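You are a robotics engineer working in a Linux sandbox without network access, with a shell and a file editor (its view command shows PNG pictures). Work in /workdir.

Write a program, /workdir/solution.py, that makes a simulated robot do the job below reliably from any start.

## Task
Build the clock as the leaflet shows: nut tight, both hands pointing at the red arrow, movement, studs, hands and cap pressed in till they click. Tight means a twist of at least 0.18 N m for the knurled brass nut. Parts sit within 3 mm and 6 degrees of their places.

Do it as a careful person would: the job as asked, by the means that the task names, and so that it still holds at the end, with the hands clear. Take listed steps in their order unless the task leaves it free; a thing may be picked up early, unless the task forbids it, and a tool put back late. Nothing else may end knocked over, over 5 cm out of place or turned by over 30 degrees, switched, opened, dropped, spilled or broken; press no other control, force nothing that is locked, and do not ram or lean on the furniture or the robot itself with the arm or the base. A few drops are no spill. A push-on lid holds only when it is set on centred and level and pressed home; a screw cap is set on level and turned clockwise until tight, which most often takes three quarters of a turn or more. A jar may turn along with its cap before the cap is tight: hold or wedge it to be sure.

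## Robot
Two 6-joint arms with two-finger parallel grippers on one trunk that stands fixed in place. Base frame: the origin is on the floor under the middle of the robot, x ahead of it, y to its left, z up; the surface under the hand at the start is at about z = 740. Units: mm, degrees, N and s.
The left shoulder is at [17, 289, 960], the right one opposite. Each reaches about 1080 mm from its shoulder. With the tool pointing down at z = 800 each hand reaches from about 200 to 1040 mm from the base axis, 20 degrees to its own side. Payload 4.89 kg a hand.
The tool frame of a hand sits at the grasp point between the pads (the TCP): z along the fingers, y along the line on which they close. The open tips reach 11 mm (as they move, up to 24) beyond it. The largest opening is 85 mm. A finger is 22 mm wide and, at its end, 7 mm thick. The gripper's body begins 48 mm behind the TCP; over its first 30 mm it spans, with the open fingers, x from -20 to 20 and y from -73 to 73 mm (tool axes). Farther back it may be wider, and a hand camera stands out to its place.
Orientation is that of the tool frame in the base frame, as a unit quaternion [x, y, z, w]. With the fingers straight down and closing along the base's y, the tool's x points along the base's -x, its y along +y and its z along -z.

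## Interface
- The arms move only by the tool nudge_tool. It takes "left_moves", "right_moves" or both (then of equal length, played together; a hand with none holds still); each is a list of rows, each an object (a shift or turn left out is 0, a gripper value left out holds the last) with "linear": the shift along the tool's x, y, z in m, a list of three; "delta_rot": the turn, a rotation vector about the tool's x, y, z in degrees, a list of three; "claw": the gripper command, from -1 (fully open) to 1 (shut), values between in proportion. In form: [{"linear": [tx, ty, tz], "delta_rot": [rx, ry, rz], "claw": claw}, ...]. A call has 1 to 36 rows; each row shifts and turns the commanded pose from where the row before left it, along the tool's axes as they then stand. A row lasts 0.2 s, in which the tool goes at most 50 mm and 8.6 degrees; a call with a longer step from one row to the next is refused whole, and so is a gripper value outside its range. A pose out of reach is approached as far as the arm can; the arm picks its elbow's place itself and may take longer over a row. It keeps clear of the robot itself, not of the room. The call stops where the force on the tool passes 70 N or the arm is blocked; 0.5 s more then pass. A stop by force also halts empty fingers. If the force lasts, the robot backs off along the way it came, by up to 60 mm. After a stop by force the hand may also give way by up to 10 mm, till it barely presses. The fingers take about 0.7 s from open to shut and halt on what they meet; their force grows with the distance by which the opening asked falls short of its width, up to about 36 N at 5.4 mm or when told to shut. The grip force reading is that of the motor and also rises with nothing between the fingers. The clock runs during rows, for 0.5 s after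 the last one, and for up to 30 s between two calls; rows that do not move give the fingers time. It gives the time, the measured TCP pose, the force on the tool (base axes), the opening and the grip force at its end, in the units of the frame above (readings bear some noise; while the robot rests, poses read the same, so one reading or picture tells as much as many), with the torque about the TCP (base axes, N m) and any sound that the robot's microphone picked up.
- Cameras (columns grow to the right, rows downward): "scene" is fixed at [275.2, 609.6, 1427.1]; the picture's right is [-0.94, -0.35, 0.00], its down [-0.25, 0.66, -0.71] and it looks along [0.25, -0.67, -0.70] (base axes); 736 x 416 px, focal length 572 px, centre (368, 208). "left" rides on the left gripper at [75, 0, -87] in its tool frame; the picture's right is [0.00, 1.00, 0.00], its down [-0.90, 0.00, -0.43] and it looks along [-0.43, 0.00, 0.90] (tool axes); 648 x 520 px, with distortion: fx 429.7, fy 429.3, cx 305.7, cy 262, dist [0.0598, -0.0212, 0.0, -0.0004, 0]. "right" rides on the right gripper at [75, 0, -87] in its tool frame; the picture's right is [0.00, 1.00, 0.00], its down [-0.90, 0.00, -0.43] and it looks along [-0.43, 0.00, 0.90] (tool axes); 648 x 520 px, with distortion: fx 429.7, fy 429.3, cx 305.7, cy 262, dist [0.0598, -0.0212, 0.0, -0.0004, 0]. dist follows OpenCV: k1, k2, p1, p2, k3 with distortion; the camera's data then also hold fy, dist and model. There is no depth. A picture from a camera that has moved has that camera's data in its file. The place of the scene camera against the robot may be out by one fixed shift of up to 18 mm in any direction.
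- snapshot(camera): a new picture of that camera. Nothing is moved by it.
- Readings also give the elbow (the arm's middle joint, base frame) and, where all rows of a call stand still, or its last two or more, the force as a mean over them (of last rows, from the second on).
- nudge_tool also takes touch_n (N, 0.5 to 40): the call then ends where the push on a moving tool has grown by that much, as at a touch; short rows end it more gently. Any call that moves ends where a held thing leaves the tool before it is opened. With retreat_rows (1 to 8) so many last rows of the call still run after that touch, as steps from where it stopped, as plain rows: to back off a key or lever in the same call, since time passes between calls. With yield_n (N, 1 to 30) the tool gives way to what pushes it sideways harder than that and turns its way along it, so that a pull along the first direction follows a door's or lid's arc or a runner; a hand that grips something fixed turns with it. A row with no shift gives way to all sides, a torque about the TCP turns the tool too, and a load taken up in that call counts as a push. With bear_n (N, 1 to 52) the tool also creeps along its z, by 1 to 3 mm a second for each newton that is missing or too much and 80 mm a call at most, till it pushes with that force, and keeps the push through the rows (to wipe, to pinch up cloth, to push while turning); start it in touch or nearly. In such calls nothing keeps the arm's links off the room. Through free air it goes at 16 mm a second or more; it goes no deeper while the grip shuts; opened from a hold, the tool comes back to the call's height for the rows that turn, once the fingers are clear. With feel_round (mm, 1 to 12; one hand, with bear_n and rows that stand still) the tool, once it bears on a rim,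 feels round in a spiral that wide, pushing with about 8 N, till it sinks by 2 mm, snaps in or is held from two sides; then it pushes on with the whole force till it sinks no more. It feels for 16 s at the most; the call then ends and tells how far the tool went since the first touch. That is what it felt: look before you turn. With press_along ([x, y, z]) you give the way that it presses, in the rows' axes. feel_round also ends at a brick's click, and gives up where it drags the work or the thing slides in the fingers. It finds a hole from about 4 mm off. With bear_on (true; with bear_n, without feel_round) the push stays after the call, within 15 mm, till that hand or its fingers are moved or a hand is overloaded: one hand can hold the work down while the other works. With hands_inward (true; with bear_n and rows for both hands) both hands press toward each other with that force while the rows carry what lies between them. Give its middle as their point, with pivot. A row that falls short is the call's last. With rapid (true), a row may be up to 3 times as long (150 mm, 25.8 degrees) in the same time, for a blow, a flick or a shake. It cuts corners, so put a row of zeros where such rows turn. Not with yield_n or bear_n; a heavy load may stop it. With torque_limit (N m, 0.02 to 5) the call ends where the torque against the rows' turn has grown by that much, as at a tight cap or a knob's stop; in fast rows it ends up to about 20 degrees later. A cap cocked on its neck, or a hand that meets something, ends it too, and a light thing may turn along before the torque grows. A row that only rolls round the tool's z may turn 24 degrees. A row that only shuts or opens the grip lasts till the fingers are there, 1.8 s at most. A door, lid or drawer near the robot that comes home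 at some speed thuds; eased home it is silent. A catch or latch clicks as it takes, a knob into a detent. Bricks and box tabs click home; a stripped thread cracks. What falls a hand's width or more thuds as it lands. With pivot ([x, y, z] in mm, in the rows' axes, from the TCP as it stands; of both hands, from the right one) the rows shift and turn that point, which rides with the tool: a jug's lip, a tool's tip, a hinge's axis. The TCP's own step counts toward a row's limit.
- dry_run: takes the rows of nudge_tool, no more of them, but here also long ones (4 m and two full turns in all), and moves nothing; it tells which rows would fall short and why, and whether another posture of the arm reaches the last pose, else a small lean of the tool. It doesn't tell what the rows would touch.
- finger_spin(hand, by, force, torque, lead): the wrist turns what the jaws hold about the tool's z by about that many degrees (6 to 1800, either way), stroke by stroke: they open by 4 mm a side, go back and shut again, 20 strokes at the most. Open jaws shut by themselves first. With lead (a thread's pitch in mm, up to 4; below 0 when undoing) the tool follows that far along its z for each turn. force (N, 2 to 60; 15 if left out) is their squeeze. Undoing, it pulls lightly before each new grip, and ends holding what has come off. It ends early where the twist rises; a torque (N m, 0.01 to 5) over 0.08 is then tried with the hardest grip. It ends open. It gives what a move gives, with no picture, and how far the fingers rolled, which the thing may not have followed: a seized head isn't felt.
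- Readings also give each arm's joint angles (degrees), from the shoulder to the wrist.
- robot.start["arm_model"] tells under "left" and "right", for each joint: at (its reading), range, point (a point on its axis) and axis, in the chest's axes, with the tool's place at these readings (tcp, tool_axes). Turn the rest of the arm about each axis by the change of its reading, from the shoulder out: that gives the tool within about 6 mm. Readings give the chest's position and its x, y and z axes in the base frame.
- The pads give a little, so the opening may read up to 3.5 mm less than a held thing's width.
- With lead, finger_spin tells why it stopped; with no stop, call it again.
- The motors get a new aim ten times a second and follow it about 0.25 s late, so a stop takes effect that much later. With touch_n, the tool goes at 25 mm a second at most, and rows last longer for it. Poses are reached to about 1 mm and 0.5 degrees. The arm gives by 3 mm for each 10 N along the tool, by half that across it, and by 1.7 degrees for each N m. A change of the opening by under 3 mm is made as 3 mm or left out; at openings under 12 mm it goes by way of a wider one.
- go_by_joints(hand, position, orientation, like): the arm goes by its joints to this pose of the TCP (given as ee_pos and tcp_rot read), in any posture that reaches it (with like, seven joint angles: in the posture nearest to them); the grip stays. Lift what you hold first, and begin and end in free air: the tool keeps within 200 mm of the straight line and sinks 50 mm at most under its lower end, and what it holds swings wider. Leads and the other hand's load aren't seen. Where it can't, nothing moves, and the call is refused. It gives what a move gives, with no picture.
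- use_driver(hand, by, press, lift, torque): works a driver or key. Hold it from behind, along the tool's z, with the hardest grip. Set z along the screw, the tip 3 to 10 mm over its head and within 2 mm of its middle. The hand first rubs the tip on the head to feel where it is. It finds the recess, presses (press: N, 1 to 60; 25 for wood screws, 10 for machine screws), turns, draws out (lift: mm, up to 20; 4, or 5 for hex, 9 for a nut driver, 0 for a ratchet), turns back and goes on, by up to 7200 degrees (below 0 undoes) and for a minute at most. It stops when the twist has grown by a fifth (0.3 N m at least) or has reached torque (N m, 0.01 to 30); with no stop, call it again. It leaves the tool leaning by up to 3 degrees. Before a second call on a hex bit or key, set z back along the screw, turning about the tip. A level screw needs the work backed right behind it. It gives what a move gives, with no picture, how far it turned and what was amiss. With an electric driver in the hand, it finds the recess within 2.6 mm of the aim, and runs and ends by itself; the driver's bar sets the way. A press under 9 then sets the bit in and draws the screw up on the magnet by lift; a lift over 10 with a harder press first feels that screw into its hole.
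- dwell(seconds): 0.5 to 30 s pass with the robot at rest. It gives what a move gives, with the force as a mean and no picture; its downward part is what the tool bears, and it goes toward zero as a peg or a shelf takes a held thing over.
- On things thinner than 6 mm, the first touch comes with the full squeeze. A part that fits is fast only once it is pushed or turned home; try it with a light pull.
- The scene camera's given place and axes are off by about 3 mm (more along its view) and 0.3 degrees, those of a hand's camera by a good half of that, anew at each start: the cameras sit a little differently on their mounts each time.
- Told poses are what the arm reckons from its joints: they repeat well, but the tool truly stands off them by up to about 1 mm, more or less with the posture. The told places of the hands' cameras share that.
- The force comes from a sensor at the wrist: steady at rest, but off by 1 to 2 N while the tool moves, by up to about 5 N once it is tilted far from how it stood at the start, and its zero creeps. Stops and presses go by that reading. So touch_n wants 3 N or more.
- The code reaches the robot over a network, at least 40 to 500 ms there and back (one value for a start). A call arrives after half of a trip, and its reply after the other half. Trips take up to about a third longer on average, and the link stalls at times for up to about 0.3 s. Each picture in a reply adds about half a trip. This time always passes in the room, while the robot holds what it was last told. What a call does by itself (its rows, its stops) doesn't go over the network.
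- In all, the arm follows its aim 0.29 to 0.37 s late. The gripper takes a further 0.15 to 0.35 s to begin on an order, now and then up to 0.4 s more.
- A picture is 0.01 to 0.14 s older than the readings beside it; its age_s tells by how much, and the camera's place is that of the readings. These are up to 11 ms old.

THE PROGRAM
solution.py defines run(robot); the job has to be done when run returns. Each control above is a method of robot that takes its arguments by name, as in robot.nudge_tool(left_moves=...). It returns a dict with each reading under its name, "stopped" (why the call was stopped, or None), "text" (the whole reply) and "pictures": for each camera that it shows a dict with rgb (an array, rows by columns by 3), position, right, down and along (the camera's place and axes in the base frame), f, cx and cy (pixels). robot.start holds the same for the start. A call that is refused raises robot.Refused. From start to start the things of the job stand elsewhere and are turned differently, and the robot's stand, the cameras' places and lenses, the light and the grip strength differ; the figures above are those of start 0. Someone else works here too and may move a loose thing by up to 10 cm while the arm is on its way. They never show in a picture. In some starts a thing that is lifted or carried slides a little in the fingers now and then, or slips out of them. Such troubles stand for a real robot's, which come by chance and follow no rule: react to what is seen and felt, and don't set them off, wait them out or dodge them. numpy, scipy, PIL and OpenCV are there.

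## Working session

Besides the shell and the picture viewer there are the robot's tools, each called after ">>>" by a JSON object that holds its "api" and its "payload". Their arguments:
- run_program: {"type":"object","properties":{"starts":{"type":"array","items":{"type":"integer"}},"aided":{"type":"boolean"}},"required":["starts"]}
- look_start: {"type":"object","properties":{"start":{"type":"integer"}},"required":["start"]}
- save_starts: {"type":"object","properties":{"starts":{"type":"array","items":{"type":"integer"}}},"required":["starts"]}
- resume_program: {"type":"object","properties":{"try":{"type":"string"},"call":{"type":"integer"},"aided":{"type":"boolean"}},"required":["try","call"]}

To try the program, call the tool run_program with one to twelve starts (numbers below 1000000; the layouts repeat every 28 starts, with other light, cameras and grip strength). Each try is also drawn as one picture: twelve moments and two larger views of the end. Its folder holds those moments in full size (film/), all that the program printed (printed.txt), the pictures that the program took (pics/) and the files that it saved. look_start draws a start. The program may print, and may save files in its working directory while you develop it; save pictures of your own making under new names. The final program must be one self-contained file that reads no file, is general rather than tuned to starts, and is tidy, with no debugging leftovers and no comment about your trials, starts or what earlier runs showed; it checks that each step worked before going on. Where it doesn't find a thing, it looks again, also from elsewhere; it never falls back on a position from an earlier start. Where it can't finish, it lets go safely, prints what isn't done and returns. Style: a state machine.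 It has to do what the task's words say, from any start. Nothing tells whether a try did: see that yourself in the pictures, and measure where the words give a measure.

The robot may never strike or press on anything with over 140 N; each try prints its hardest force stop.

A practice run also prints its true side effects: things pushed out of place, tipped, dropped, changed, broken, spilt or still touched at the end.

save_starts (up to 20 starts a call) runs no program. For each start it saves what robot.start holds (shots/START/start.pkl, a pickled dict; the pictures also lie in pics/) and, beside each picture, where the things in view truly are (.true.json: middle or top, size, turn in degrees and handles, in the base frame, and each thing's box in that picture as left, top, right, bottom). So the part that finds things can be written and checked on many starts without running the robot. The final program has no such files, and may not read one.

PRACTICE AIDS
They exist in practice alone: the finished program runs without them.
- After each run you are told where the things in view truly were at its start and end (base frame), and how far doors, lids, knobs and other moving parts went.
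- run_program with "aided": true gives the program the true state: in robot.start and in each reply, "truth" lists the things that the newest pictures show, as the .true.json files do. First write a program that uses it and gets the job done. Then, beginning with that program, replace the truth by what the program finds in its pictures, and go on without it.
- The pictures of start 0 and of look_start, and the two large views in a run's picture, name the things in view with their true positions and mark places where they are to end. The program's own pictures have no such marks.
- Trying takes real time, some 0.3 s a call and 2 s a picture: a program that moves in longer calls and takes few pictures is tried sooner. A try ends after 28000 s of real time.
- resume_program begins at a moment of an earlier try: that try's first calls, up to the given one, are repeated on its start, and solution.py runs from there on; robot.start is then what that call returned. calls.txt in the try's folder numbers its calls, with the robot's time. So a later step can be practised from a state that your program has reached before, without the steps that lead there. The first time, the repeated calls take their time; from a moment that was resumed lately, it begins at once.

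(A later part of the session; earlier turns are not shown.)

```bash
cd /workdir; cat src/c_dial.py src/d_bench.py
```

```text
# ---------------------------------------------------------------- the dial

DIAL = lathe((DIAL_RADIUS, 0), (DIAL_RADIUS, DIAL_HEIGHT), sides=48)
ARROW_RING = 48.5
ARROW = prism([(ARROW_RING + 13, 0), (ARROW_RING - 7, 9), (ARROW_RING - 7, -9)], DIAL_HEIGHT)


def hole_sightings(view, dial, slack=4.0):
    """The stud holes that show empty in the view, as {number: pixel of the hole's middle}."""
    step, found = 0.2, {}
    for k, place in enumerate(hole_places(dial) - HOLE_CHAMFER * Z):
        radius = hole_kind(k).pin / 2 + 0.15
        half = radius + slack + 1
        corner, n = place - half * (X + Y), int(2 * half / step)
        if not view.sees([place + (radius + 1) * heading(a) for a in range(0, 360, 60)]).all():
            continue
        patch = view.flatten(view.rgb, corner, (n, n), step)[..., 0]
        low, high = np.percentile(patch, [2, 70])
        if low > 0.62 * high:
            continue
        dark = (patch < (low + high) / 2).astype(np.uint8)
        _, _, stats, centres = cv2.connectedComponentsWithStats(dark)
        for (x, y, w, h, area), centre in zip(stats[1:], centres[1:]):
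            whole = x > 0 and y > 0 and x + w < n and y + h < n
            round_ = abs(w - h) * step < 1.2 and area > 0.7 * w * h
            if whole and round_ and abs(np.sqrt(area / np.pi) * step - radius) < 0.5:
                found[k] = view.project(corner + step * np.r_[centre, 0])
    return found


def rim_sightings(view, dial, slack=6.0):
    """Pixels of the dial's upper edge, where it stands against the table."""
    top = carry(dial, DIAL_HEIGHT * Z)
    radii = np.arange(DIAL_RADIUS - slack, DIAL_RADIUS + slack, 0.25)
    pixels = []
    for a in range(0, 360, 4):
        line = top + radii[:, None] * heading(a)
        if (view.position - line[0]) @ heading(a) > 0 or not view.sees(line[::8]).all():
            continue
        at = view.project(line).astype(np.float32)[None]
        score = cv2.remap(view.score("pale"), at[..., 0], at[..., 1], cv2.INTER_LINEAR)[0]
        pale = np.flatnonzero(score > 0)
        if len(pale) > 6 and pale[-1] < len(radii) - 4 and len(pale) == pale[-1] + 1:
            pixels.append(at[0, pale[-1]] / 2 + at[0, pale[-1] + 1] / 2)
    return pixels


def arrow_bearings(views, top):
    """The ways in which the red arrow may lie from the dial's middle; something may hide a part of it."""
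    seen = np.array([bearing(place - top) for view in views for place, area in view.blobs("red", top[2])
                     if abs(level_distance(place, top) - ARROW_RING) < 7 and 55 < area < 240])
    return [seen[0] + np.median(wrapped(seen - seen[0])) + by for by in (0, -10, 10)] if len(seen) else []


def stud_sightings(view, dial, filled, slack):
    """The studs that show in the filled holes, as {number: pixel of the hole's middle}."""
    found = {}
    for k in filled:
        part = Part(hole_kind(k), Step(hole_kind(k), k).seat(dial))
        if view.sees(part.points).all():
            edges = EdgeMap(view, part.kind, part.middle, [Solid(carry(dial, DIAL))])
            part = fit_outline(part, [edges], freedoms([slack * X, slack * Y]), 6)
            if part.misfit < 0.35:
                found[k] = view.project(part.pose[:3, 3] - HOLE_CHAMFER * Z)
    return found


def refine_dial(dial, views, filled, slack, fewest_holes=0):
    """The dial's pose from its holes, studs and rim, or None if it doesn't show within slack of there."""
    holes = [(view, k, pixel, spread) for view in views
             for found, spread in ((hole_sightings(view, dial, slack), 0.15),
                                   (stud_sightings(view, dial, filled, slack), 0.5))
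             for k, pixel in found.items()]
    rim = [(view, pixel) for view in views for pixel in rim_sightings(view, dial, slack + 2)]
    if len(holes) < 2 and len(rim) < 10 or len({k for _, k, *_ in holes}) < fewest_holes:
        return None
    rim_from = np.array([view.position for view, _ in rim]).reshape(-1, 3)
    rim_rays = np.array([view.on_level(pixel, TABLE) for view, pixel in rim]).reshape(-1, 3) - rim_from
    spreads = np.array([spread for *_, spread in holes for _ in "xy"] + [0.8] * len(rim))

    def placed(x):
        return pose([dial[0, 3] + x[0], dial[1, 3] + x[1], TABLE + x[2]], turn(Z, x[3]) @ dial[:3, :3])

    def errors(x):
        at = placed(x)
        places = hole_places(at) - HOLE_CHAMFER * Z
        of_holes = [(view.on_level(pixel, places[k, 2]) - places[k])[:2] for view, k, pixel, _ in holes]
        points = rim_from + rim_rays * ((at[2, 3] + DIAL_HEIGHT - rim_from[:, 2]) / rim_rays[:, 2])[:, None]
        of_rim = np.hypot(*(points - at[:3, 3])[:, :2].T) - DIAL_RADIUS + 0.35
        return np.r_[np.concatenate(of_holes + [of_rim]) / spreads, x / (8.0, 8.0, 0.5, 3.0)]

    start = least_squares(errors, np.zeros(4), loss="soft_l1").x
    result = least_squares(errors, start, loss="cauchy")
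    return placed(result.x) if np.median(np.abs(result.fun[:-4]) * spreads) < 0.3 * slack else None


def find_dial(views, filled, known):
    """Searches the table for a pale disc with a ring of holes; it is turned as its arrow shows, or as last known."""
    corner, size, step = np.array([200.0, -600.0, TABLE + DIAL_HEIGHT]), (225, 300), 4.0
    pale, seen = coverage(views, "pale", corner, size, step)
    radius = np.hypot(*np.mgrid[-28:29, -28:29]) * step
    disc, ring = (radius > 30) & (radius < DIAL_RADIUS - 2), (radius > DIAL_RADIUS + 3) & (radius < 112)
    kernel = (disc / disc.sum() - ring / ring.sum()).astype(np.float32)
    match = cv2.filter2D((pale + 0.05) / (seen + 0.1), -1, kernel)
    for _ in range(3):
        row, column = np.unravel_index(np.argmax(match), match.shape)
        if match[row, column] < 0.4:
            break
        cv2.circle(match, (int(column), int(row)), 12, 0, -1)
        top = corner + step * np.array([column, row, 0])
        for way in arrow_bearings(views, top) + ([] if known is None else [bearing(known[:3, 0])]):
            dial = refine_dial(pose(top - DIAL_HEIGHT * Z, turn(Z, way)), views, filled, 8.0)
            dial = None if dial is None else refine_dial(dial, views, filled, 8.0, 6)
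            if dial is not None:
                return dial
    return None


def mount_error(dial, views):
    """The error of a hand camera's given place and axes, from the dial's holes in several views."""
    sightings = [hole_sightings(view, dial, 7.0) for view in views]
    if sum(len(found) >= 5 for found in sightings) < 3:
        return None

    def errors(x):
        places = hole_places(pose(dial[:3, 3] * (1, 1, 0) + TABLE * Z + x[6:9], turn(Z, x[9]) @ dial[:3, :3]))
        out = [x[:6] / (3.0, 3.0, 3.0, 0.25, 0.25, 0.25), x[8:9] / 0.3]
        for view, found in zip(views, sightings):
            view.correct(x[:6])
            out += [(view.project(places[k] - HOLE_CHAMFER * Z) - pixel) / 0.5 for k, pixel in found.items()]
        return np.concatenate(out)

    result = least_squares(errors, np.zeros(10), loss="soft_l1")
    return result.x[:6] if np.median(np.abs(result.fun)) < 1.0 else None


# ---------------------------------------------------------------- the table

RACK_HEIGHT, RACK_PITCH = 18.0, 42.0
RACK = block((-63, 63), (-42, 42), (0, RACK_HEIGHT))
RACK_HOLES = block((-RACK_PITCH, 0, RACK_PITCH), (-RACK_PITCH / 2, RACK_PITCH / 2), (RACK_HEIGHT,))
REST = [block((-42, 42), (-75, 75), (0, 12)),
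        block((-32, -24), (-18, 70), (0, 16)), block((7, 15), (-18, 70), (0, 18))]
REST_PLACES = {HOUR: (-28.0, 50.5, 16.0), MINUTE: (-27.7, 5.7, 16.0), WASHER: (0.0, -52.0, 17.0)}
LEAFLET_SLOPE, LEAFLET_HEIGHT = 57.0, 260.0
GOOD_FIT = 0.5
LOOKALIKES = {NUT: (NUT, COVER, MOVEMENT), WASHER: (WASHER, HOUR, MINUTE),
              HOUR: (HOUR, MOVEMENT), MINUTE: (MINUTE, HOUR, MOVEMENT)}


def rack_marks(views):
    """Places that may be holes of a rack, each with a weight: empty holes tell more than studs."""
    level = TABLE + RACK_HEIGHT
    marks = [(place, 1.0) for view in views for place, area in view.blobs("hole", level - 0.5) if 20 < area < 100]
    return marks + [(view.on_level(pixel, level + HEAD / 2), 0.1)
                    for view in views for kind in (TEAL, ORANGE) for pixel in view.spots(kind)]


def match_rack(rack, marks):
    """The rack laid on the marks that lie at its holes, and how many of its holes have one."""
    places, weights = np.array([place[:2] for place, _ in marks]), np.array([weight for _, weight in marks])
    distances = np.linalg.norm(carry(rack, RACK_HOLES)[:, None, :2] - places, axis=2)
    holes, chosen = np.nonzero(distances < 4.5)
    if len(set(holes)) < 3:
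        return rack, 0
    return laid_on(RACK_HOLES[holes], places[chosen], weights[chosen]), len(set(holes))


def find_racks(views, dial):
    marks = [mark for mark in rack_marks(views) if level_distance(mark[0], dial[:3, 3]) > DIAL_RADIUS]
    places = []
    for place, _ in marks:
        if all(level_distance(place, other) > 4 for other in places):
            places.append(place)
    fits = [match_rack(laid_on(RACK_HOLES[[k, k + 1]], (a, b), np.ones(2)), marks)
            for a, b in itertools.combinations(places, 2) if abs(level_distance(a, b) - RACK_PITCH) < 3.5
            for k in (0, 2, 4)]
    racks = []
    for rack, count in sorted(fits, key=lambda fit: -fit[1]):
        if count >= 5 and all(level_distance(rack[:3, 3], other[:3, 3]) > 80 for other in racks):
            racks.append(match_rack(rack, marks)[0])
    return racks


def find_leaflets(views, dial):
    """Wedges that stand for the pale boards behind the dial, which lean away from their feet."""
    corner, size, step = np.array([dial[0, 3] + DIAL_RADIUS + 25, -600.0, TABLE]), (130, 400), 3.0
    (pale, seen), (wood, _) = (coverage(views, colour, corner, size, step) for colour in ("pale", "wood"))
    board = (pale > 0.5 * seen + 0.1) & (cv2.blur(np.float32(wood > 0.5 * seen + 0.1), (25, 1), anchor=(0, 0)) < 0.25)
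    rows = np.flatnonzero(board.any(1) & ~board[:, 0])
    fronts, wedges = board.argmax(1), []
    while len(rows) > 20:
        lines = [(slope, fronts[row] - slope * row) for row in rows[::3] for slope in np.linspace(-0.3, 0.3, 21)]
        on_line = max((rows[np.abs(np.polyval(line, rows) - fronts[rows]) < 1.6] for line in lines), key=len)
        on_line = max(np.split(on_line, np.flatnonzero(np.diff(on_line) > 25) + 1), key=len)
        if len(on_line) < 20:
            break
        ends = on_line[[0, -1]] + (-2, 2)
        foot = corner + step * np.column_stack([np.polyval(np.polyfit(on_line, fronts[on_line], 1), ends), ends, (0, 0)])
        back = foot + unit(np.cross(foot[1] - foot[0], Z)) * LEAFLET_HEIGHT / np.tan(np.radians(LEAFLET_SLOPE))
        wedges.append(Solid(np.vstack([foot, back, back + LEAFLET_HEIGHT * Z])))
        rows = rows[(rows < ends[0]) | (rows > ends[1])]
    return wedges


class Bench:
    """What is known to stand on the table."""

    def __init__(self):
        self.dial, self.rest = None, None
        self.racks, self.leaflets, self.overview = [], [], []
        self.loose, self.mirages, self.misses, self.done = [], [], [], []

    @property
    def filled(self):
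        return [step.hole for step in self.done if step.hole is not None]

    def parts(self, without=()):
        built = [Part(step.kind, step.seat(self.dial)) for step in self.done if step not in without]
        return built + [part for part in self.loose if part not in without]

    def solids(self, without=()):
        boards = [carry(rack, RACK) for rack in self.racks] + ([] if self.dial is None else [carry(self.dial, DIAL)])
        boards += [] if self.rest is None else [carry(self.rest, piece) for piece in REST]
        return ([Solid(board) for board in boards] + self.leaflets
                + [solid for part in self.parts(without) for solid in part.solids])

    def holes(self):
        return np.vstack([hole_places(self.dial)] + [carry(rack, RACK_HOLES) for rack in self.racks])

    def edge_maps(self, kind, point, views, without=()):
        solids = self.solids(without)
        colours = ("yellow", "brass", "dark") if kind is MOVEMENT else (kind.colour,)
        alike = [piece for part in self.parts(without) if part.kind.colour in colours for piece in part.pieces]
        alike += [carry(self.dial, ARROW)] if kind is CAP else []
        # On the pale dial a dark part can't be told from its shadow as sharply.
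        blur = 1.0 if kind.keyed and level_distance(point, self.dial[:3, 3]) < DIAL_RADIUS else 0.0
        return [EdgeMap(view, kind, point, solids, alike, blur) for view in views]

    def fit_spot(self, kind, view, pixel, views, without=()):
        """The part of this kind that shows at the pixel, as it rests on the table or on something else."""
        levels, solids = {TABLE, TABLE + REST_PLACES.get(kind, 0 * Z)[2]}, self.solids(without)
        for solid in solids:
            level = solid.high[2]
            broad = (solid.high - solid.low)[:2].max() > 35 and level < TABLE + 40
            if broad and solid.clearance(view.on_level(pixel, level + 6)[None] - 10 * Z, 9) < 9:
                levels.add(round(level))
        maps = self.edge_maps(kind, view.on_level(pixel, TABLE + 12), views, without)
        fit = min((fit for level in levels for fit in resting_fits(kind, view, pixel, level, maps)),
                  key=lambda fit: fit.misfit + 0.08 * overlap(fit, solids))
        over_seat = view.on_level(pixel, TABLE + kind.seat + kind.middle)
        if not kind.pin and level_distance(over_seat, self.dial[:3, 3]) < 12:
            seated = next(resting_fits(kind, view, pixel, TABLE + kind.seat + 1, maps))
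            if seated.misfit < fit.misfit + 0.08:
                return seated
        for hole in self.holes() if kind.pin else ():
            if level_distance(view.on_level(pixel, hole[2] + kind.middle), hole) < 6:
                sunk = fit_outline(Part(kind, pose(hole)), maps, freedoms([2 * X, 2 * Y, 0.3 * Z]))
                if sunk.misfit < max(0.3, fit.misfit + 0.1):
                    return sunk
        if fit.misfit > 0.2 and len(maps) > 1:
            askew = fit_outline(fit, maps, freedoms(4 * np.eye(3), 12 * np.eye(3)))
            if askew.misfit < fit.misfit - 0.1 and askew.points[:, 2].min() > TABLE - 2:
                return askew
        return fit

    def find_parts(self, kind, views):
        """All that looks like a loose part of this kind, the likeliest first."""
        spots = [(view, pixel, view.on_level(pixel, TABLE + 12)) for view in views for pixel in view.spots(kind)]
        spots.sort(key=lambda spot: level_distance(spot[0].position, spot[2]))
        known, found, tried = [part for part in self.parts() if part.kind in LOOKALIKES.get(kind, (kind,))], [], []
        for view, pixel, place in spots:
            taken = self.leaflets + [solid for part in known + found for solid in part.solids]
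            if (sum(level_distance(place, other) < 12 for other in tried) > 1 or not within_reach(place)
                    or any(solid.crossed(view.position, view.on_level(pixel, TABLE)[None])[0] for solid in taken)):
                continue
            tried.append(place)
            cross = place + kind.size * np.array([X, -X, Y, -Y])
            others = sorted((other for other in views if other.sees(cross).all()
                             and angle_between(other.position - place, view.position - place) > 12),
                            key=lambda other: np.linalg.norm(other.position - place))
            fit = self.fit_spot(kind, view, pixel, [view] + others[:1])
            if fit.misfit < GOOD_FIT and self.has_room_for(fit, found):
                found.append(fit)
        return sorted(found, key=self.doubt)

    def doubt(self, part):
        """Grows for a part that fits badly, lies far off or off its rest, or wasn't there at a closer look."""
        mirages = sum(other.kind is part.kind and level_distance(other.middle, part.middle) < 12
                      for other in self.mirages)
        far_off = max(0.0, level_distance(part.middle, self.dial[:3, 3]) - 380) / 500
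        return part.misfit + 0.2 * mirages + far_off + 0.15 * (part.kind in REST_PLACES and not at_rest_level(part))

    def was_missed(self, part):
        """True after every other grasp that failed on it, so that it isn't always tried in the same way."""
        return sum(level_distance(place, part.middle) < 10 for place in self.misses) % 2 == 1

    def has_room_for(self, part, others=()):
        return all(np.linalg.norm(part.middle - other.middle) > 9 for other in self.loose + list(others))

    def take_stock(self, views):
        """Finds the racks, the leaflet, the parts rest and the loose parts anew."""
        self.overview, self.loose = views, []
        self.racks, self.leaflets = find_racks(views, self.dial), find_leaflets(views, self.dial)
        for kind in KINDS:
            needed = sum(step.kind is kind and step not in self.done for step in LEAFLET)
            self.loose += self.find_parts(kind, views)[:needed] if needed else []
        self.place_rest()

    def place_rest(self):
        """The parts rest is told by the hands and the washer that lie on it."""
        own, seen = [], []
        for part in self.loose:
            if part.kind in REST_PLACES and at_rest_level(part):
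                for along in (0 * X, 40 * X) if part.kind.keyed else (0 * X,):
                    own.append(REST_PLACES[part.kind] + along)
                    seen.append(carry(part.pose, along))
        if len(own) > 1:
            rest = laid_on(own, seen, np.ones(len(own)))
            if np.abs(carry(rest, own) - seen)[:, :2].max() < 8:
                self.rest = rest

    def look_closer(self, part, views):
        """Fits a loose part anew in views that were taken of it, or forgets it where it has gone."""
        view = views[-1]
        spots = sorted(view.spots(part.kind), key=lambda pixel: np.linalg.norm(pixel - view.project(part.middle)))
        self.loose.remove(part)
        for pixel in spots[:2]:
            if level_distance(view.on_level(pixel, part.middle[2]), part.middle) < 30:
                fit = self.fit_spot(part.kind, view, pixel, views)
                if fit.misfit < GOOD_FIT and self.has_room_for(fit):
                    self.loose.append(fit)
                    return fit
        self.mirages.append(part)
        return None

    def adjust(self, part, views):
        """Corrects a loose part's pose by a little, and tells how well it suits the last view."""
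        maps = self.edge_maps(part.kind, part.middle, views, [part])
        turns = [6 * Z] if part.kind.keyed or 20 < part.tilt < 160 else []
        fit = fit_outline(part, maps, freedoms([3 * X, 3 * Y, (0.5 if len(maps) > 1 else 0.05) * Z], turns))
        fit.misfit = fit_outline(fit, maps[-1:], freedoms([0.01 * Z]), 1).misfit
        return fit

    def fit_held(self, part, view, tool, fingers):
        """Corrects a part in a gripper. It is a little off every way, or it has slid up or down the pads."""
        kind, closing = part.kind, tool[:3, 1]
        edges, = self.edge_maps(kind, part.middle, [view])
        edges.blur, edges.solids = 0.8, edges.solids + [Solid(piece) for piece in fingers]
        if kind is MOVEMENT:
            edges.merged |= view.paint(fingers, 3) > 0
        turns = [8 * part.axis] if kind.keyed else []
        shifts = tool[:3, :3].T * [[1.0], [0.6], [1.5]]
        depth = unit(np.linalg.solve(shifts.T, part.middle - view.position))
        freedom = freedoms(shifts - np.outer(depth, depth @ shifts), turns)
        spins = (0, 90, 180, 270) if kind is MOVEMENT and not fingers else (0,)
        fits = {spin: fit_outline(Part(kind, part.pose @ pose(axes=turn(Z, spin))), [edges], freedom) for spin in spins}
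        near = fits[min(spins, key=lambda spin: fits[spin].misfit + 0.05 * bool(spin))]
        down = unit(np.cross(closing, np.cross(closing, Z)))
        slid = min((fit_outline(Part(kind, shifted(part.pose, by * down)), [edges], freedoms([4 * down, 0.6 * closing], turns))
                    for by in (-5, 5, 12)), key=lambda fit: fit.misfit)
        far = np.linalg.norm(near.middle - part.middle) - 2.5
        fit = slid if slid.misfit < near.misfit + 0.08 * max(far, -1.0) else near
        return fit if fit.misfit < GOOD_FIT else part

    def fit_seat(self, step, views):
        part = Part(step.kind, step.seat(self.dial))
        maps = self.edge_maps(step.kind, part.middle, views, [step])
        return fit_outline(part, maps, freedoms([1.5 * X, 1.5 * Y, 0.3 * Z], [5 * Z] if step.kind.keyed else []))

    def in_seat(self, step, views):
        """The step's part as the views show it in its seat, or None if they don't."""
        fit = self.fit_seat(step, views)
        return fit if fit.misfit < GOOD_FIT and level_distance(fit.pose[:3, 3], step.seat(self.dial)[:3, 3]) < 2 else None

    def askew(self, part):
        """By how much the part points beside the arrow."""
        return wrapped(bearing(part.pose[:3, 0]) - bearing(self.dial[:3, 0]))

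    def refresh(self, part, views):
        """Corrects the racks and the parts that stand near a part."""
        marks = rack_marks(views)
        self.racks = [match_rack(rack, marks)[0] if marks else rack for rack in self.racks]
        for i, other in enumerate(self.loose):
            if other is not part and level_distance(other.middle, part.middle) < other.kind.size + 45:
                fit = self.adjust(other, views)
                self.loose[i] = fit if fit.misfit < GOOD_FIT else other
        self.place_rest()

    def on_dial(self, part):
        return level_distance(part.middle, self.dial[:3, 3]) < DIAL_RADIUS and part.middle[2] > TABLE + DIAL_HEIGHT

    def topmost(self, part):
        """The part itself, or the one that lies on it."""
        return next((other for other in self.loose if other.middle[2] > part.middle[2] + 7
                     and level_distance(other.middle, part.middle) < part.kind.radius + 2), part)

    def is_bare(self, place, radius):
        """Whether the overview shows plain table all round the place."""
        points = place + np.array([r * radius * heading(a) for r in (0.3, 0.65, 1) for a in range(0, 360, 20)])
        wood = np.any([view.sees(points) & (view.sample(view.score("wood"), points) > 0)
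                       for view in self.overview], axis=0)
        return wood.mean() > 0.93


def overlap(part, solids):
    """How deep the part's main piece lies in a solid, beyond what the fits may be out by."""
    corners = part.pieces[0]
    points = np.vstack([corners, (corners + np.roll(corners, len(corners) // 8, axis=0)) / 2])
    return max(0.0, -1.5 - min(solid.clearance(points, 0.0) for solid in solids)) if solids else 0.0


def at_rest_level(part):
    return abs(part.pose[2, 3] - TABLE - REST_PLACES[part.kind][2]) < 4


def within_reach(place):
    return 250 < place[0] < 1020 and -560 < place[1] < 490
```

```bash
cd /workdir; cat src/e_motion.py src/f_plans.py
```

```text
# ---------------------------------------------------------------- the arms

ROW_SHIFT, ROW_TURN, ROW_ROLL, MOST_ROWS = 46.0, 8.3, 23.5, 36
TRAVEL_HEIGHT = 850
ARM_GIVE = 0.65     # mm for each newton


class Trouble(Exception):
    """A step didn't work out; the job goes on from a new look at the table."""


class Arm:
    """Kinematics of one arm, from the model that the robot gives."""

    JOINTS = [0, 1, 3, 4, 5, 6]

    def __init__(self, model, chest):
        self.zero = np.array(model["at"], float)[self.JOINTS]
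        self.limits = np.array(model["range"], float)[self.JOINTS] + (6, -6)
        self.limits[2, 0] = 14.0
        self.limits[4] = 18.0, 162.0
        self.points = carry(chest, model["point"])[self.JOINTS]
        self.axes = np.array([unit(chest[:3, :3] @ model["axis"][j]) for j in self.JOINTS])
        tool_x, _, tool_z = np.array(model["tool_axes"], float)
        self.tool = chest @ pose(model["tcp"], frame(tool_z, tool_x))

    def forward(self, angles):
        """The tool's pose, and a point and the axis of each joint."""
        chain, points, axes = np.eye(4), [], []
        for point, axis, angle in zip(self.points, self.axes, angles - self.zero):
            points.append(carry(chain, point))
            axes.append(chain[:3, :3] @ axis)
            spin = turn(axis, angle)
            chain = chain @ pose(point - spin @ point, spin)
        return chain @ self.tool, np.array(points), np.array(axes)

    def solve(self, goal):
        """Joint angles for the pose, in the posture of the start, or None if it is out of reach."""
        angles = self.zero.copy()
        for whole in (False, True):
            for _ in range(25):
                at, points, axes = self.forward(angles)
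                if whole:
                    askew = cv2.Rodrigues(goal[:3, :3] @ at[:3, :3].T)[0].ravel()
                else:
                    askew = np.cross(at[:3, 2], goal[:3, 2])
                error = np.r_[goal[:3, 3] - at[:3, 3], 400 * askew]
                if np.linalg.norm(error) < (0.5 if whole else 10.0):
                    break
                slopes = np.vstack([np.cross(axes, at[:3, 3] - points).T, 400 * axes.T])
                change = np.degrees(np.linalg.solve(slopes.T @ slopes + 200 * np.eye(6), slopes.T @ error))
                angles += change * min(1.0, 25 / np.abs(change).max())
            else:
                return None
            roll = bearing(at[:3, :3].T @ goal[:3, 0]) * np.sign(axes[5] @ at[:3, 2])
            angles[5] = wrapped(angles[5] + (0 if whole else roll))
        return angles if np.all((angles > self.limits[:, 0]) & (angles < self.limits[:, 1])) else None

    def reaches(self, *goals):
        return all(self.solve(goal) is not None for goal in goals)

    def roll_range(self, angles):
        """How far the tool can roll about its z from these joint angles, back and ahead."""
        return np.sort((self.limits[5] - angles[5]) * np.sign(self.axes[5] @ self.tool[:3, 2])) + (6, -6)

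    def outward(self, place):
        """The bearing of a place from the arm's base."""
        return bearing(place - self.points[0])


def claw_for(gap):
    return float(np.clip(1 - 2 * gap / FULL_GAP, -1, 1))


def between(a, b, share):
    spin = turn(turn_vector(a[:3, :3].T @ b[:3, :3]), share)
    return pose(a[:3, 3] + share * (b[:3, 3] - a[:3, 3]), a[:3, :3] @ spin)


def row_count(a, b, shift=ROW_SHIFT):
    """How many rows it takes from one pose to the other, not rounded."""
    return max(np.linalg.norm(b[:3, 3] - a[:3, 3]) / shift,
               np.linalg.norm(turn_vector(a[:3, :3].T @ b[:3, :3])) / ROW_TURN)


def straight(a, b, shift=ROW_SHIFT):
    n = max(1, int(np.ceil(row_count(a, b, shift))))
    return [between(a, b, (i + 1) / n) for i in range(n)]


def screwed(start, degrees, pitch=0.0):
    """Poses that roll the tool about its z, and advance it along that by the pitch for each turn."""
    n = max(1, int(np.ceil(abs(degrees) / ROW_ROLL)))
    return [start @ pose(angle / 360 * pitch * Z, turn(Z, angle)) for angle in degrees * np.arange(1, n + 1) / n]


class Rig:
    """The robot's hands and cameras. It keeps the pose that each hand was last told to take."""

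    def __init__(self, robot):
        self.robot, self.readings = robot, dict(robot.start)
        chest = pose(robot.start["chest position"], np.array(robot.start["chest axes"], float).T)
        self.arms = {hand: Arm(robot.start["arm_model"][hand], chest) for hand in HANDS}
        self.aim = {hand: self.tool(hand) for hand in HANDS}
        self.aim_age = dict.fromkeys(HANDS, 5)
        self.mount = {hand: np.zeros(6) for hand in HANDS}
        self.wood = dict.fromkeys(HANDS)
        self.clicks = 0

    def tool(self, hand):
        return pose(self.readings[hand + "_ee_pos"], Rotation.from_quat(self.readings[hand + "_tcp_rot"]).as_matrix())

    def angles(self, hand):
        return np.array(self.readings[hand + "_joint angles"], float)[Arm.JOINTS]

    def gap(self, hand):
        return self.readings[hand + "_finger_gap"]

    def squeeze(self, hand):
        return self.readings[hand + "_grasp_force"]

    def height_over(self, hand, goal):
        return self.tool(hand)[2, 3] - goal[2, 3]

    def twist(self, hand):
        """The torque on the tool about the vertical."""
        return self.readings[hand + "_torque"][2]

    def call(self, control, **arguments):
        try:
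            reply = getattr(self.robot, control)(**arguments)
        except self.robot.Refused as refusal:
            raise Trouble(f"{control} was refused: {refusal}") from None
        self.readings.update(reply)
        self.clicks += any(line.startswith("heard") and "snap" in line for line in reply["text"].splitlines())
        return reply

    def snapshot(self, hand):
        picture = self.call("snapshot", camera=hand)["pictures"][hand]
        view = View(picture, hand, self.tool(hand), self.gap(hand), self.wood[hand])
        view.correct(self.mount[hand])
        self.wood[hand] = view.wood
        return view

    def forget_aim(self, hand, age=0):
        self.aim[hand], self.aim_age[hand] = self.tool(hand), age

    def follow(self, paths, gap=None, **options):
        """Plays lists of poses, a row each, and tells why the call stopped early, if it did."""
        length = max(map(len, paths.values()))
        for first in range(0, length, MOST_ROWS):
            moves = {}
            for hand, path in paths.items():
                moves[hand + "_moves"] = rows = []
                for i in range(first, min(length, first + MOST_ROWS)):
                    goal = path[min(i, len(path) - 1)]
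                    step = inverse(self.aim[hand]) @ goal
                    rows.append({"linear": (step[:3, 3] / 1000).round(7).tolist(),
                                 "delta_rot": turn_vector(step[:3, :3]).round(5).tolist()})
                    self.aim[hand] = goal
                if gap is not None and first == 0:
                    rows[0]["claw"] = claw_for(gap)
            stopped = self.call("nudge_tool", **moves, **options)["stopped"]
            for hand in paths:
                self.reconcile(hand, bool(stopped), "bear_n" in options)
            if stopped:
                return stopped
        return None

    def reconcile(self, hand, stopped, crept):
        """After a stop the aim starts anew at the reading, and then settles over the next moves."""
        if stopped or crept or row_count(self.aim[hand], self.tool(hand), 25.0) > 0.25:
            self.forget_aim(hand, int(stopped))
        else:
            self.aim_age[hand] += 1
            self.aim[hand] = between(self.aim[hand], self.tool(hand), 1 / min(self.aim_age[hand], 8))

    def grip(self, hand, gap):
        self.call("nudge_tool", **{hand + "_moves": [{"claw": claw_for(gap)}]})
        return self.gap(hand)

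    def slide(self, hand, goal, shift=ROW_SHIFT, **options):
        return self.follow({hand: straight(self.aim[hand], goal, shift)}, **options)

    def rise(self, hand, height):
        return self.slide(hand, shifted(self.aim[hand], height * Z), 20.0)

    def touch(self, hand, goal, force=5.0, shift=5.0):
        """Goes slowly to the goal, or till the tool meets something; tells how far it stays short."""
        self.slide(hand, goal, shift, touch_n=force)
        return float((goal[:3, 3] - self.tool(hand)[:3, 3]) @ unit(goal[:3, 2]))

    def push(self, hand, force):
        """Pushes straight down till the force is reached, and eases off."""
        self.touch(hand, shifted(self.aim[hand], -(ARM_GIVE * force + 6) * Z), force, 1.5)

    def feel_in(self, hand, force, width):
        """Feels round for the hole under the held part, and pushes it in with this force."""
        down = self.aim[hand][:3, :3].T @ -Z
        self.follow({hand: [self.aim[hand]] * 4}, bear_n=force, press_along=down.round(4).tolist(), feel_round=width)

    def route(self, hand, goal, height):
        """A way to the goal in three legs: up to the height, across with the wrist turning evenly, and down."""
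        arm, start = self.arms[hand], self.aim[hand]
        above_start = shifted(start, Z * max(0.0, height - start[2, 3]))
        above_goal = shifted(goal, Z * max(0.0, height - goal[2, 3]))
        first, last = self.angles(hand), arm.solve(goal)
        if last is None:
            raise Trouble(f"the {hand} hand can't reach {goal[:3, 3].round()}")
        askew = [inverse(arm.forward(q)[0]) @ at for q, at in ((first, start), (last, goal))]

        def on_the_way(share, lag):
            turned = arm.forward(first + share * (last - first))[0] @ between(*askew, share)
            return pose(between(above_start, above_goal, share ** lag)[:3, 3], turned[:3, :3])

        # Where the arm would have to stretch too far, the shift lags behind the turn.
        lag = 1 if arm.reaches(*(on_the_way(share, 1) for share in (0.25, 0.5, 0.75))) else 3
        n = max(1, int(np.ceil(max(row_count(above_start, above_goal), np.abs(last - first)[3:].max() / 12))))
        while True:
            across = [on_the_way(share, lag) for share in np.arange(1, n + 1) / n]
            longest = max(row_count(a, b) for a, b in zip([above_start] + across, across))
            if longest < 1.02:
                break
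            n = max(n + 1, int(n * longest))
        up = straight(start, above_start) + [above_start] if height > start[2, 3] + 1 else []
        down = [above_goal] + straight(above_goal, goal) if height > goal[2, 3] + 1 else []
        return up, across, down

    def safe_route(self, hand, goal, solids, load):
        """The lowest way to the goal on which the gripper and its load keep off the solids."""
        points = np.vstack([gripper_points(round(self.gap(hand))), load])
        far = level_distance(self.aim[hand][:3, 3], goal[:3, 3]) > 130
        for height in range(TRAVEL_HEIGHT if far else TRAVEL_HEIGHT - 50, 1060, 25):
            up, across, down = self.route(hand, goal, height)
            start = up[-1] if up else self.aim[hand]
            swept = [between(a, b, share) for a, b in zip([start] + across, across) for share in (0.33, 0.67, 1)]
            if all(clearance(carry(at, points), solids, 12.0) > 11 for at in swept):
                break
        return up + across + down

    def travel(self, goals, solids, load=(0 * Z,), gap=None):
        """Takes hands to poses in free air; the load is given by its points in tool axes."""
        routes = {hand: [self.aim[hand]] + self.safe_route(hand, goal, solids, load) for hand, goal in goals.items()}
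        stopped = self.follow({hand: route[1:] for hand, route in routes.items()}, gap) or "out of reach"
        if any(row_count(self.tool(hand), goal, 16.0) > 0.5 for hand, goal in goals.items()):
            if "blocked" in stopped:
                for hand, route in routes.items():
                    self.back_off(hand, route)
            raise Trouble(f"a move fell short: {stopped.split(';')[0]}")

    def back_off(self, hand, route):
        """Goes two rows back on a route, so as not to lean on what was met there."""
        reached = np.argmin([row_count(at, self.tool(hand)) for at in route])
        self.slide(hand, route[max(0, reached - 2)])


# ---------------------------------------------------------------- grasps and other plans

PITCHES = (0, 10, -10, 20, -20)
HOVER, STAND_OFF = 32.0, 45.0
FARTHEST_ACROSS = 330.0
WRIST_HEIGHT = 240.0
WRIST_ROOM = {"left": (-260.0, 600.0), "right": (-400.0, 330.0)}    # in y, between the parked arm and the wall


class Use(Enum):
    SET_IN = auto()
    PASS_ON = auto()
    SET_ASIDE = auto()


@dataclass
class Grasp:
    use: Use
    tool: np.ndarray
    width: float
    cost: float
    opening: float = 0.0
    hand: str = None
    part: Part = None


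def tool_at(tips, approach, closing, width):
    """The tool's pose when its finger tips hold this width on either side of a point."""
    return pose(tips - approach * tip_reach(width), np.column_stack([np.cross(closing, approach), closing, approach]))


def tool_on_top(part, closing, pitch, level, width, corner=7.0):
    """The tool along the part's axis, or pitched with the tips' low corner so far beside it, down to a level."""
    approach = turn(closing, pitch) @ -part.axis
    across = np.cross(closing, approach)
    low = -np.sign(across @ part.axis) * across if pitch else 0 * X
    tips = carry(part.pose, level * Z) + corner * (low - (low @ part.axis) * part.axis) - FINGER_HALF_WIDTH * low
    return tool_at(tips, approach, closing, width)


def closings(part):
    """The level lines on which the fingers may close on a part."""
    if part.kind in (HOUR, MINUTE):
        return [part.pose[:3, 1], -part.pose[:3, 1]]
    if 15 < part.tilt < 165:
        return [sign * unit(np.cross(part.axis, Z)) for sign in (1, -1)]
    return list(carry(pose(axes=part.pose[:3, :3]), [heading(a) for a in range(0, 360, 15)]))


def span(points, line):
    """The middle and the width of the points along a line."""
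    along = points @ line
    return (along.max() + along.min()) / 2, along.max() - along.min()


def setting_grasps(part):
    """Grasps from the part's top, with which it can go straight into the clock."""
    kind = part.kind
    pitches = (0,) if kind in (WASHER, NUT) else PITCHES if part.tilt < 15 else PITCHES + (30, -30)
    for closing, pitch, (rank, level) in itertools.product(closings(part), pitches, enumerate(kind.tips)):
        tool = tool_on_top(part, closing, pitch, level, kind.width)
        if angle_between(tool[:3, 2], -Z) < 34:
            for offset in (0,) if pitch else (0, 4, -4):
                cost = 0.3 * abs(pitch) + 0.6 * abs(offset) + 8 * rank
                yield Grasp(Use.SET_IN, tool @ pose(offset * X), kind.width, cost)


def passing_grasps(part):
    """Grasps by the foot of a part that lies or stands on its head, which leave its top to the other hand."""
    kind = part.kind
    if kind.handle is None:
        return
    if 75 < part.tilt < 122:
        closing = unit(np.cross(Z, part.axis))
        approach = np.cross(closing, part.axis)
        width = kind.pin or span(part.pieces[0], closing)[1]
        depth = part.middle[2] - part.points[:, 2].min() - 1.5
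        for share in (1.0, 0.7):
            tips = carry(part.pose, (kind.handle - FINGER_HALF_WIDTH) * Z) + share * depth * approach
            yield Grasp(Use.PASS_ON, tool_at(tips, approach, closing, width), width, 18 - 3 * share)
    elif part.tilt > 165:
        width = kind.pin or kind.width
        for closing, offset in itertools.product(closings(part), (0, 5, -5)):
            tool = tool_at(carry(part.pose, kind.handle * Z), part.axis, closing, width)
            yield Grasp(Use.PASS_ON, tool @ pose(offset * X), width, 15 + 0.4 * abs(offset))


def shifting_grasps(part):
    """Grasps from straight above, good only for putting the part down elsewhere."""
    square = closings(part)
    lines = [(unit(closing * (1, 1, 0)), part.pieces[0], 0) for closing in square]
    if 15 < part.tilt < 165 and part.kind is not MOVEMENT:
        lines += [(turn(Z, angle) @ square[0], part.points, 12 if angle % 90 else 2)
                  for angle in range(0, 360, 15) if angle % 180]
    for (closing, points, skew_cost), offset, rise in itertools.product(lines, (0, 4, -4, 8, -8), (1.5, 4.0)):
        centre, width = span(points, closing)
        tips = part.middle + closing * (centre - part.middle @ closing)
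        tips[2] = part.pieces[0][:, 2].min() + rise
        if tips[2] < part.middle[2] - 1:
            tool = tool_at(tips, -Z, closing, width) @ pose(offset * X)
            yield Grasp(Use.SET_ASIDE, tool, width, 40 + 0.5 * abs(offset) + rise + skew_cost)


def room(tool, gaps, solids):
    """The least room beside the fingers at these openings, or -1 if they touch something."""
    points = carry(tool, np.vstack([gripper_points(round(gap)) for gap in gaps]))
    return clearance(points + 5 * Z, solids, 5.0) if clearance(points, solids, 1.0) > 0.45 else -1.0


def held_by(tool, part):
    """The part in tool axes, as the pads centre and square it."""
    held = Part(part.kind, inverse(tool) @ part.pose)
    if abs(held.axis[1]) > 0.5:
        return held
    axes = frame(held.axis * (1, 0, 1), held.pose[:3, 0])
    return Part(part.kind, pose(held.middle * (1, 0, 1) - axes[:, 2] * part.kind.middle, axes))


def seating(step, dial, held, tool):
    """The pose nearest to the tool's that has the held part in its seat."""
    seat = step.seat(dial)
    if not step.kind.keyed:
        seat = pose(seat[:3, 3], frame(Z, (tool @ held.pose)[:3, 0]))
    return seat @ inverse(held.pose)


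class Planner:
    """Works out poses for the hands from what is known of the table."""

    def __init__(self, rig, bench):
        self.rig, self.bench = rig, bench

    def awkwardness(self, hand, tool):
        """Grows with the wrist's turn from where it is and from the middle of its range, and as it leaves its room."""
        outward = heading(self.rig.arms[hand].outward(tool[:3, 3]))
        turning = angle_between(tool[:3, 0], self.rig.aim[hand][:3, 0]) + angle_between(tool[:3, 0], -outward)
        wrist = carry(tool, -WRIST_HEIGHT * Z)[1]
        return turning / 120 + abs(wrist - np.clip(wrist, *WRIST_ROOM[hand])) / 2

    def best(self, hand, options, rise):
        """Of (cost, tool) options, the cheapest that the hand reaches, there and so much higher."""
        for _, tool in sorted(options, key=lambda option: option[0] + self.awkwardness(hand, option[1])):
            if self.rig.arms[hand].reaches(tool, shifted(tool, rise * Z)):
                return tool
        return None

    def viewpoint(self, hand, point, slant, height, without=()):
        """A pose from which the camera looks down on the point at this slant, with little in between."""
        solids, options = self.bench.solids(without), []
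        near = point + block((-6, 6), (-6, 6), (-4, 2))
        for yaw in range(0, 360, 20):
            eye = point + height * (Z - np.tan(np.radians(slant)) * heading(yaw))
            tool = pose(eye - tool_axes(yaw) @ CAMERA_PLACE, tool_axes(yaw))
            if clearance(carry(tool, gripper_points(FULL_GAP)), solids, 15.0) >= 15:
                hidden = np.any([solid.crossed(eye, near) for solid in solids
                                 if solid.clearance(near, 50.0) < 50] + [near[:, 0] < 0], axis=0)
                options.append((5 * hidden.mean(), tool))
        return self.best(hand, options, 20.0)

    def seat(self, hand, step, held, gaps=()):
        """The tool's pose with the held part in its seat; with gaps, one that leaves the fingers room."""
        solids, options = self.bench.solids() if gaps else [], []
        for spin in (0,) if step.kind.keyed else range(0, 360, 15):
            tool = step.seat(self.bench.dial) @ pose(axes=turn(Z, spin)) @ inverse(held.pose)
            spare = clearance(carry(shifted(tool, 8 * Z), gripper_points(round(max(gaps)))), solids, 7.0) if gaps else 7
            options.append((7 - spare, tool))
        return self.best(hand, options, 65.0)

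    def taking(self, hand, step, part, giver):
        """How the hand takes a part by its top from the giver's tool, so that it can set it in."""
        kind, across = part.kind, unit(np.cross(part.axis, giver[:3, 1]))
        for pitch in PITCHES:
            options = []
            for roll in (0, 180) + ((25, -25, 155, -155) if kind.keyed else ()):
                tool = tool_on_top(part, turn(part.axis, roll) @ across, pitch,
                                   max(kind.tips[0], kind.handle + 3.5), kind.width)
                angles = self.rig.arms[hand].solve(tool)
                if angles is not None and self.rig.arms[hand].reaches(shifted(tool, STAND_OFF * part.axis)):
                    options.append((abs(angles[5]) + 60 * bool(roll % 180), tool))
            for _, tool in sorted(options, key=lambda option: option[0]):
                if self.seat(hand, step, held_by(tool, part)) is not None:
                    return tool
        return None

    def meeting(self, hand, step, held):
        """The poses of the giving and the taking tool: in a V for a lying part, else face to face."""
        side = SIDE[hand]
        if abs(held.axis[2]) < 0.5:
            place, axes = np.array([520.0, 0.0, 860.0]), frame(-side * Y - Z, side * Y - Z)
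        else:
            place, axes = np.array([520.0, -40 * side, 915.0]), frame(heading(-40 * side) - 0.18 * Z, -Z)
        giver = pose(place - axes @ held.middle, axes)
        taker = self.taking(OTHER[hand], step, Part(held.kind, giver @ held.pose), giver)
        return (giver, taker) if taker is not None and self.rig.arms[hand].reaches(giver) else None

    def grasp(self, hand, step, part):
        """The best grasp on a loose part for this step; on a part of another kind, one for setting it aside."""
        solids = [solid for solid in self.bench.solids([part]) if solid.clearance(part.points, 140.0) < 140]
        grasps = list(shifting_grasps(part))
        if step.kind is part.kind and not self.bench.was_missed(part):
            grasps += list(setting_grasps(part)) + list(passing_grasps(part))
        for grasp in grasps:
            grasp.cost += self.awkwardness(hand, grasp.tool)
        best, leads_on = None, {}
        for grasp in sorted(grasps, key=lambda grasp: grasp.cost):
            if best is not None and grasp.cost >= best.cost:
                break
            widest = max(grasp.width, part.kind.width - 5 if grasp.use is Use.PASS_ON and part.tilt < 165 else 0)
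            spare, margin = max((min(room(grasp.tool, (widest + 2 * margin, grasp.width), solids), margin), margin)
                                for margin in (5.0, 3.5, 2.0))
            grasp.opening = widest + 2 * margin
            grasp.cost += 0.3 * (5 - spare) ** 2 + 30 * max(0.0, 1.5 - spare)
            if spare < 0.5 or best is not None and grasp.cost >= best.cost:
                continue
            held = held_by(grasp.tool, part)
            key = (grasp.use, *held.pose[:3, (0, 2) if part.kind.keyed else (2,)].round(2).ravel())
            if leads_on.get(key, True) and self.rig.arms[hand].reaches(grasp.tool, shifted(grasp.tool, 60 * Z)):
                if key not in leads_on and grasp.use is not Use.SET_ASIDE:
                    follow_up = self.seat if grasp.use is Use.SET_IN else self.meeting
                    leads_on[key] = follow_up(hand, step, held) is not None
                if leads_on.get(key, True):
                    best, grasp.hand, grasp.part = grasp, hand, part
        return best

    def fetching(self, step, part):
        """The best grasp of either hand on the part."""
        near = "left" if part.middle[1] > 0 else "right"
        grasps = [self.grasp(near, step, part)]
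        poor = grasps[0] is None or grasps[0].cost > (20 if grasps[0].use is Use.PASS_ON else 8)
        if poor and abs(part.middle[1]) < FARTHEST_ACROSS:
            grasps.append(self.grasp(OTHER[near], step, part))
        return min(filter(None, grasps), key=lambda grasp: grasp.cost + 4 * (grasp.hand != near), default=None)

    def errand(self, step):
        """The grasp on the part to go for next: one for the step, or one that is in the way."""
        bench = self.bench
        wanted = sorted((part for part in bench.loose if part.kind is step.kind),
                        key=lambda part: (part.tilt > 15, level_distance(part.middle, bench.dial[:3, 3])))
        grasps = []
        for part in list(filter(bench.on_dial, bench.loose)) or map(bench.topmost, wanted):
            grasps.append(self.fetching(step, part))
            if grasps[-1] is not None and grasps[-1].use is not Use.SET_ASIDE and grasps[-1].cost < 35:
                return grasps[-1]
        if not any(grasps):
            grasps = [self.fetching(step, other) for other in bench.loose for part in wanted
                      if other is not part and level_distance(other.middle, part.middle) < other.kind.size + 35]
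        return min(filter(None, grasps), key=lambda grasp: grasp.cost, default=None)

    def pressing(self, step, first_hand):
        """The hand and the tool's pose at which the finger tips rest on top of the step's part in its seat."""
        part = Part(step.kind, step.seat(self.bench.dial))
        for pitch, hand in itertools.product(PITCHES, (first_hand, OTHER[first_hand])):
            tools = [tool_on_top(part, closing, pitch, step.kind.top, step.kind.straddle, 0.0) for closing in closings(part)]
            tool = self.best(hand, [(0.0, tool) for tool in tools], 50.0)
            if tool is not None:
                return hand, tool
        raise Trouble("no hand reaches its seat")

    def free_spot(self, hand, held):
        """The tool's pose that sets the held part on bare table, clear of all else and in reach of both hands."""
        solids, start = self.bench.solids(), self.rig.aim[hand][:3, 3]
        places = sorted(block(range(400, 801, 20), range(-340, 341, 20), (TABLE,)),
                        key=lambda place: level_distance(place, start) + 0.5 * level_distance(place, (560, 0)))
        for spare, place in itertools.product((45.0, 28.0), places):
            radius = held.kind.size + spare
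            if all(solid.clearance(place[None], radius) >= radius for solid in solids) and self.bench.is_bare(place, radius):
                options, outward = [], heading(self.rig.arms[hand].outward(place))
                for yaw in range(0, 360, 15):
                    axes = tool_axes(yaw)
                    part = Part(held.kind, pose(axes=axes) @ held.pose)
                    lowest = min(part.points[:, 2].min(), -tip_reach(self.rig.gap(hand)))
                    way = 1 if part.tilt > 75 else -1
                    options.append((-4 * way * part.axis @ outward,
                                    pose(place - part.middle * (1, 1, 0) - lowest * Z, axes)))
                tool = self.best(hand, options, 60.0)
                if tool is not None:
                    return tool
        raise Trouble("there is no free spot on the table")
```

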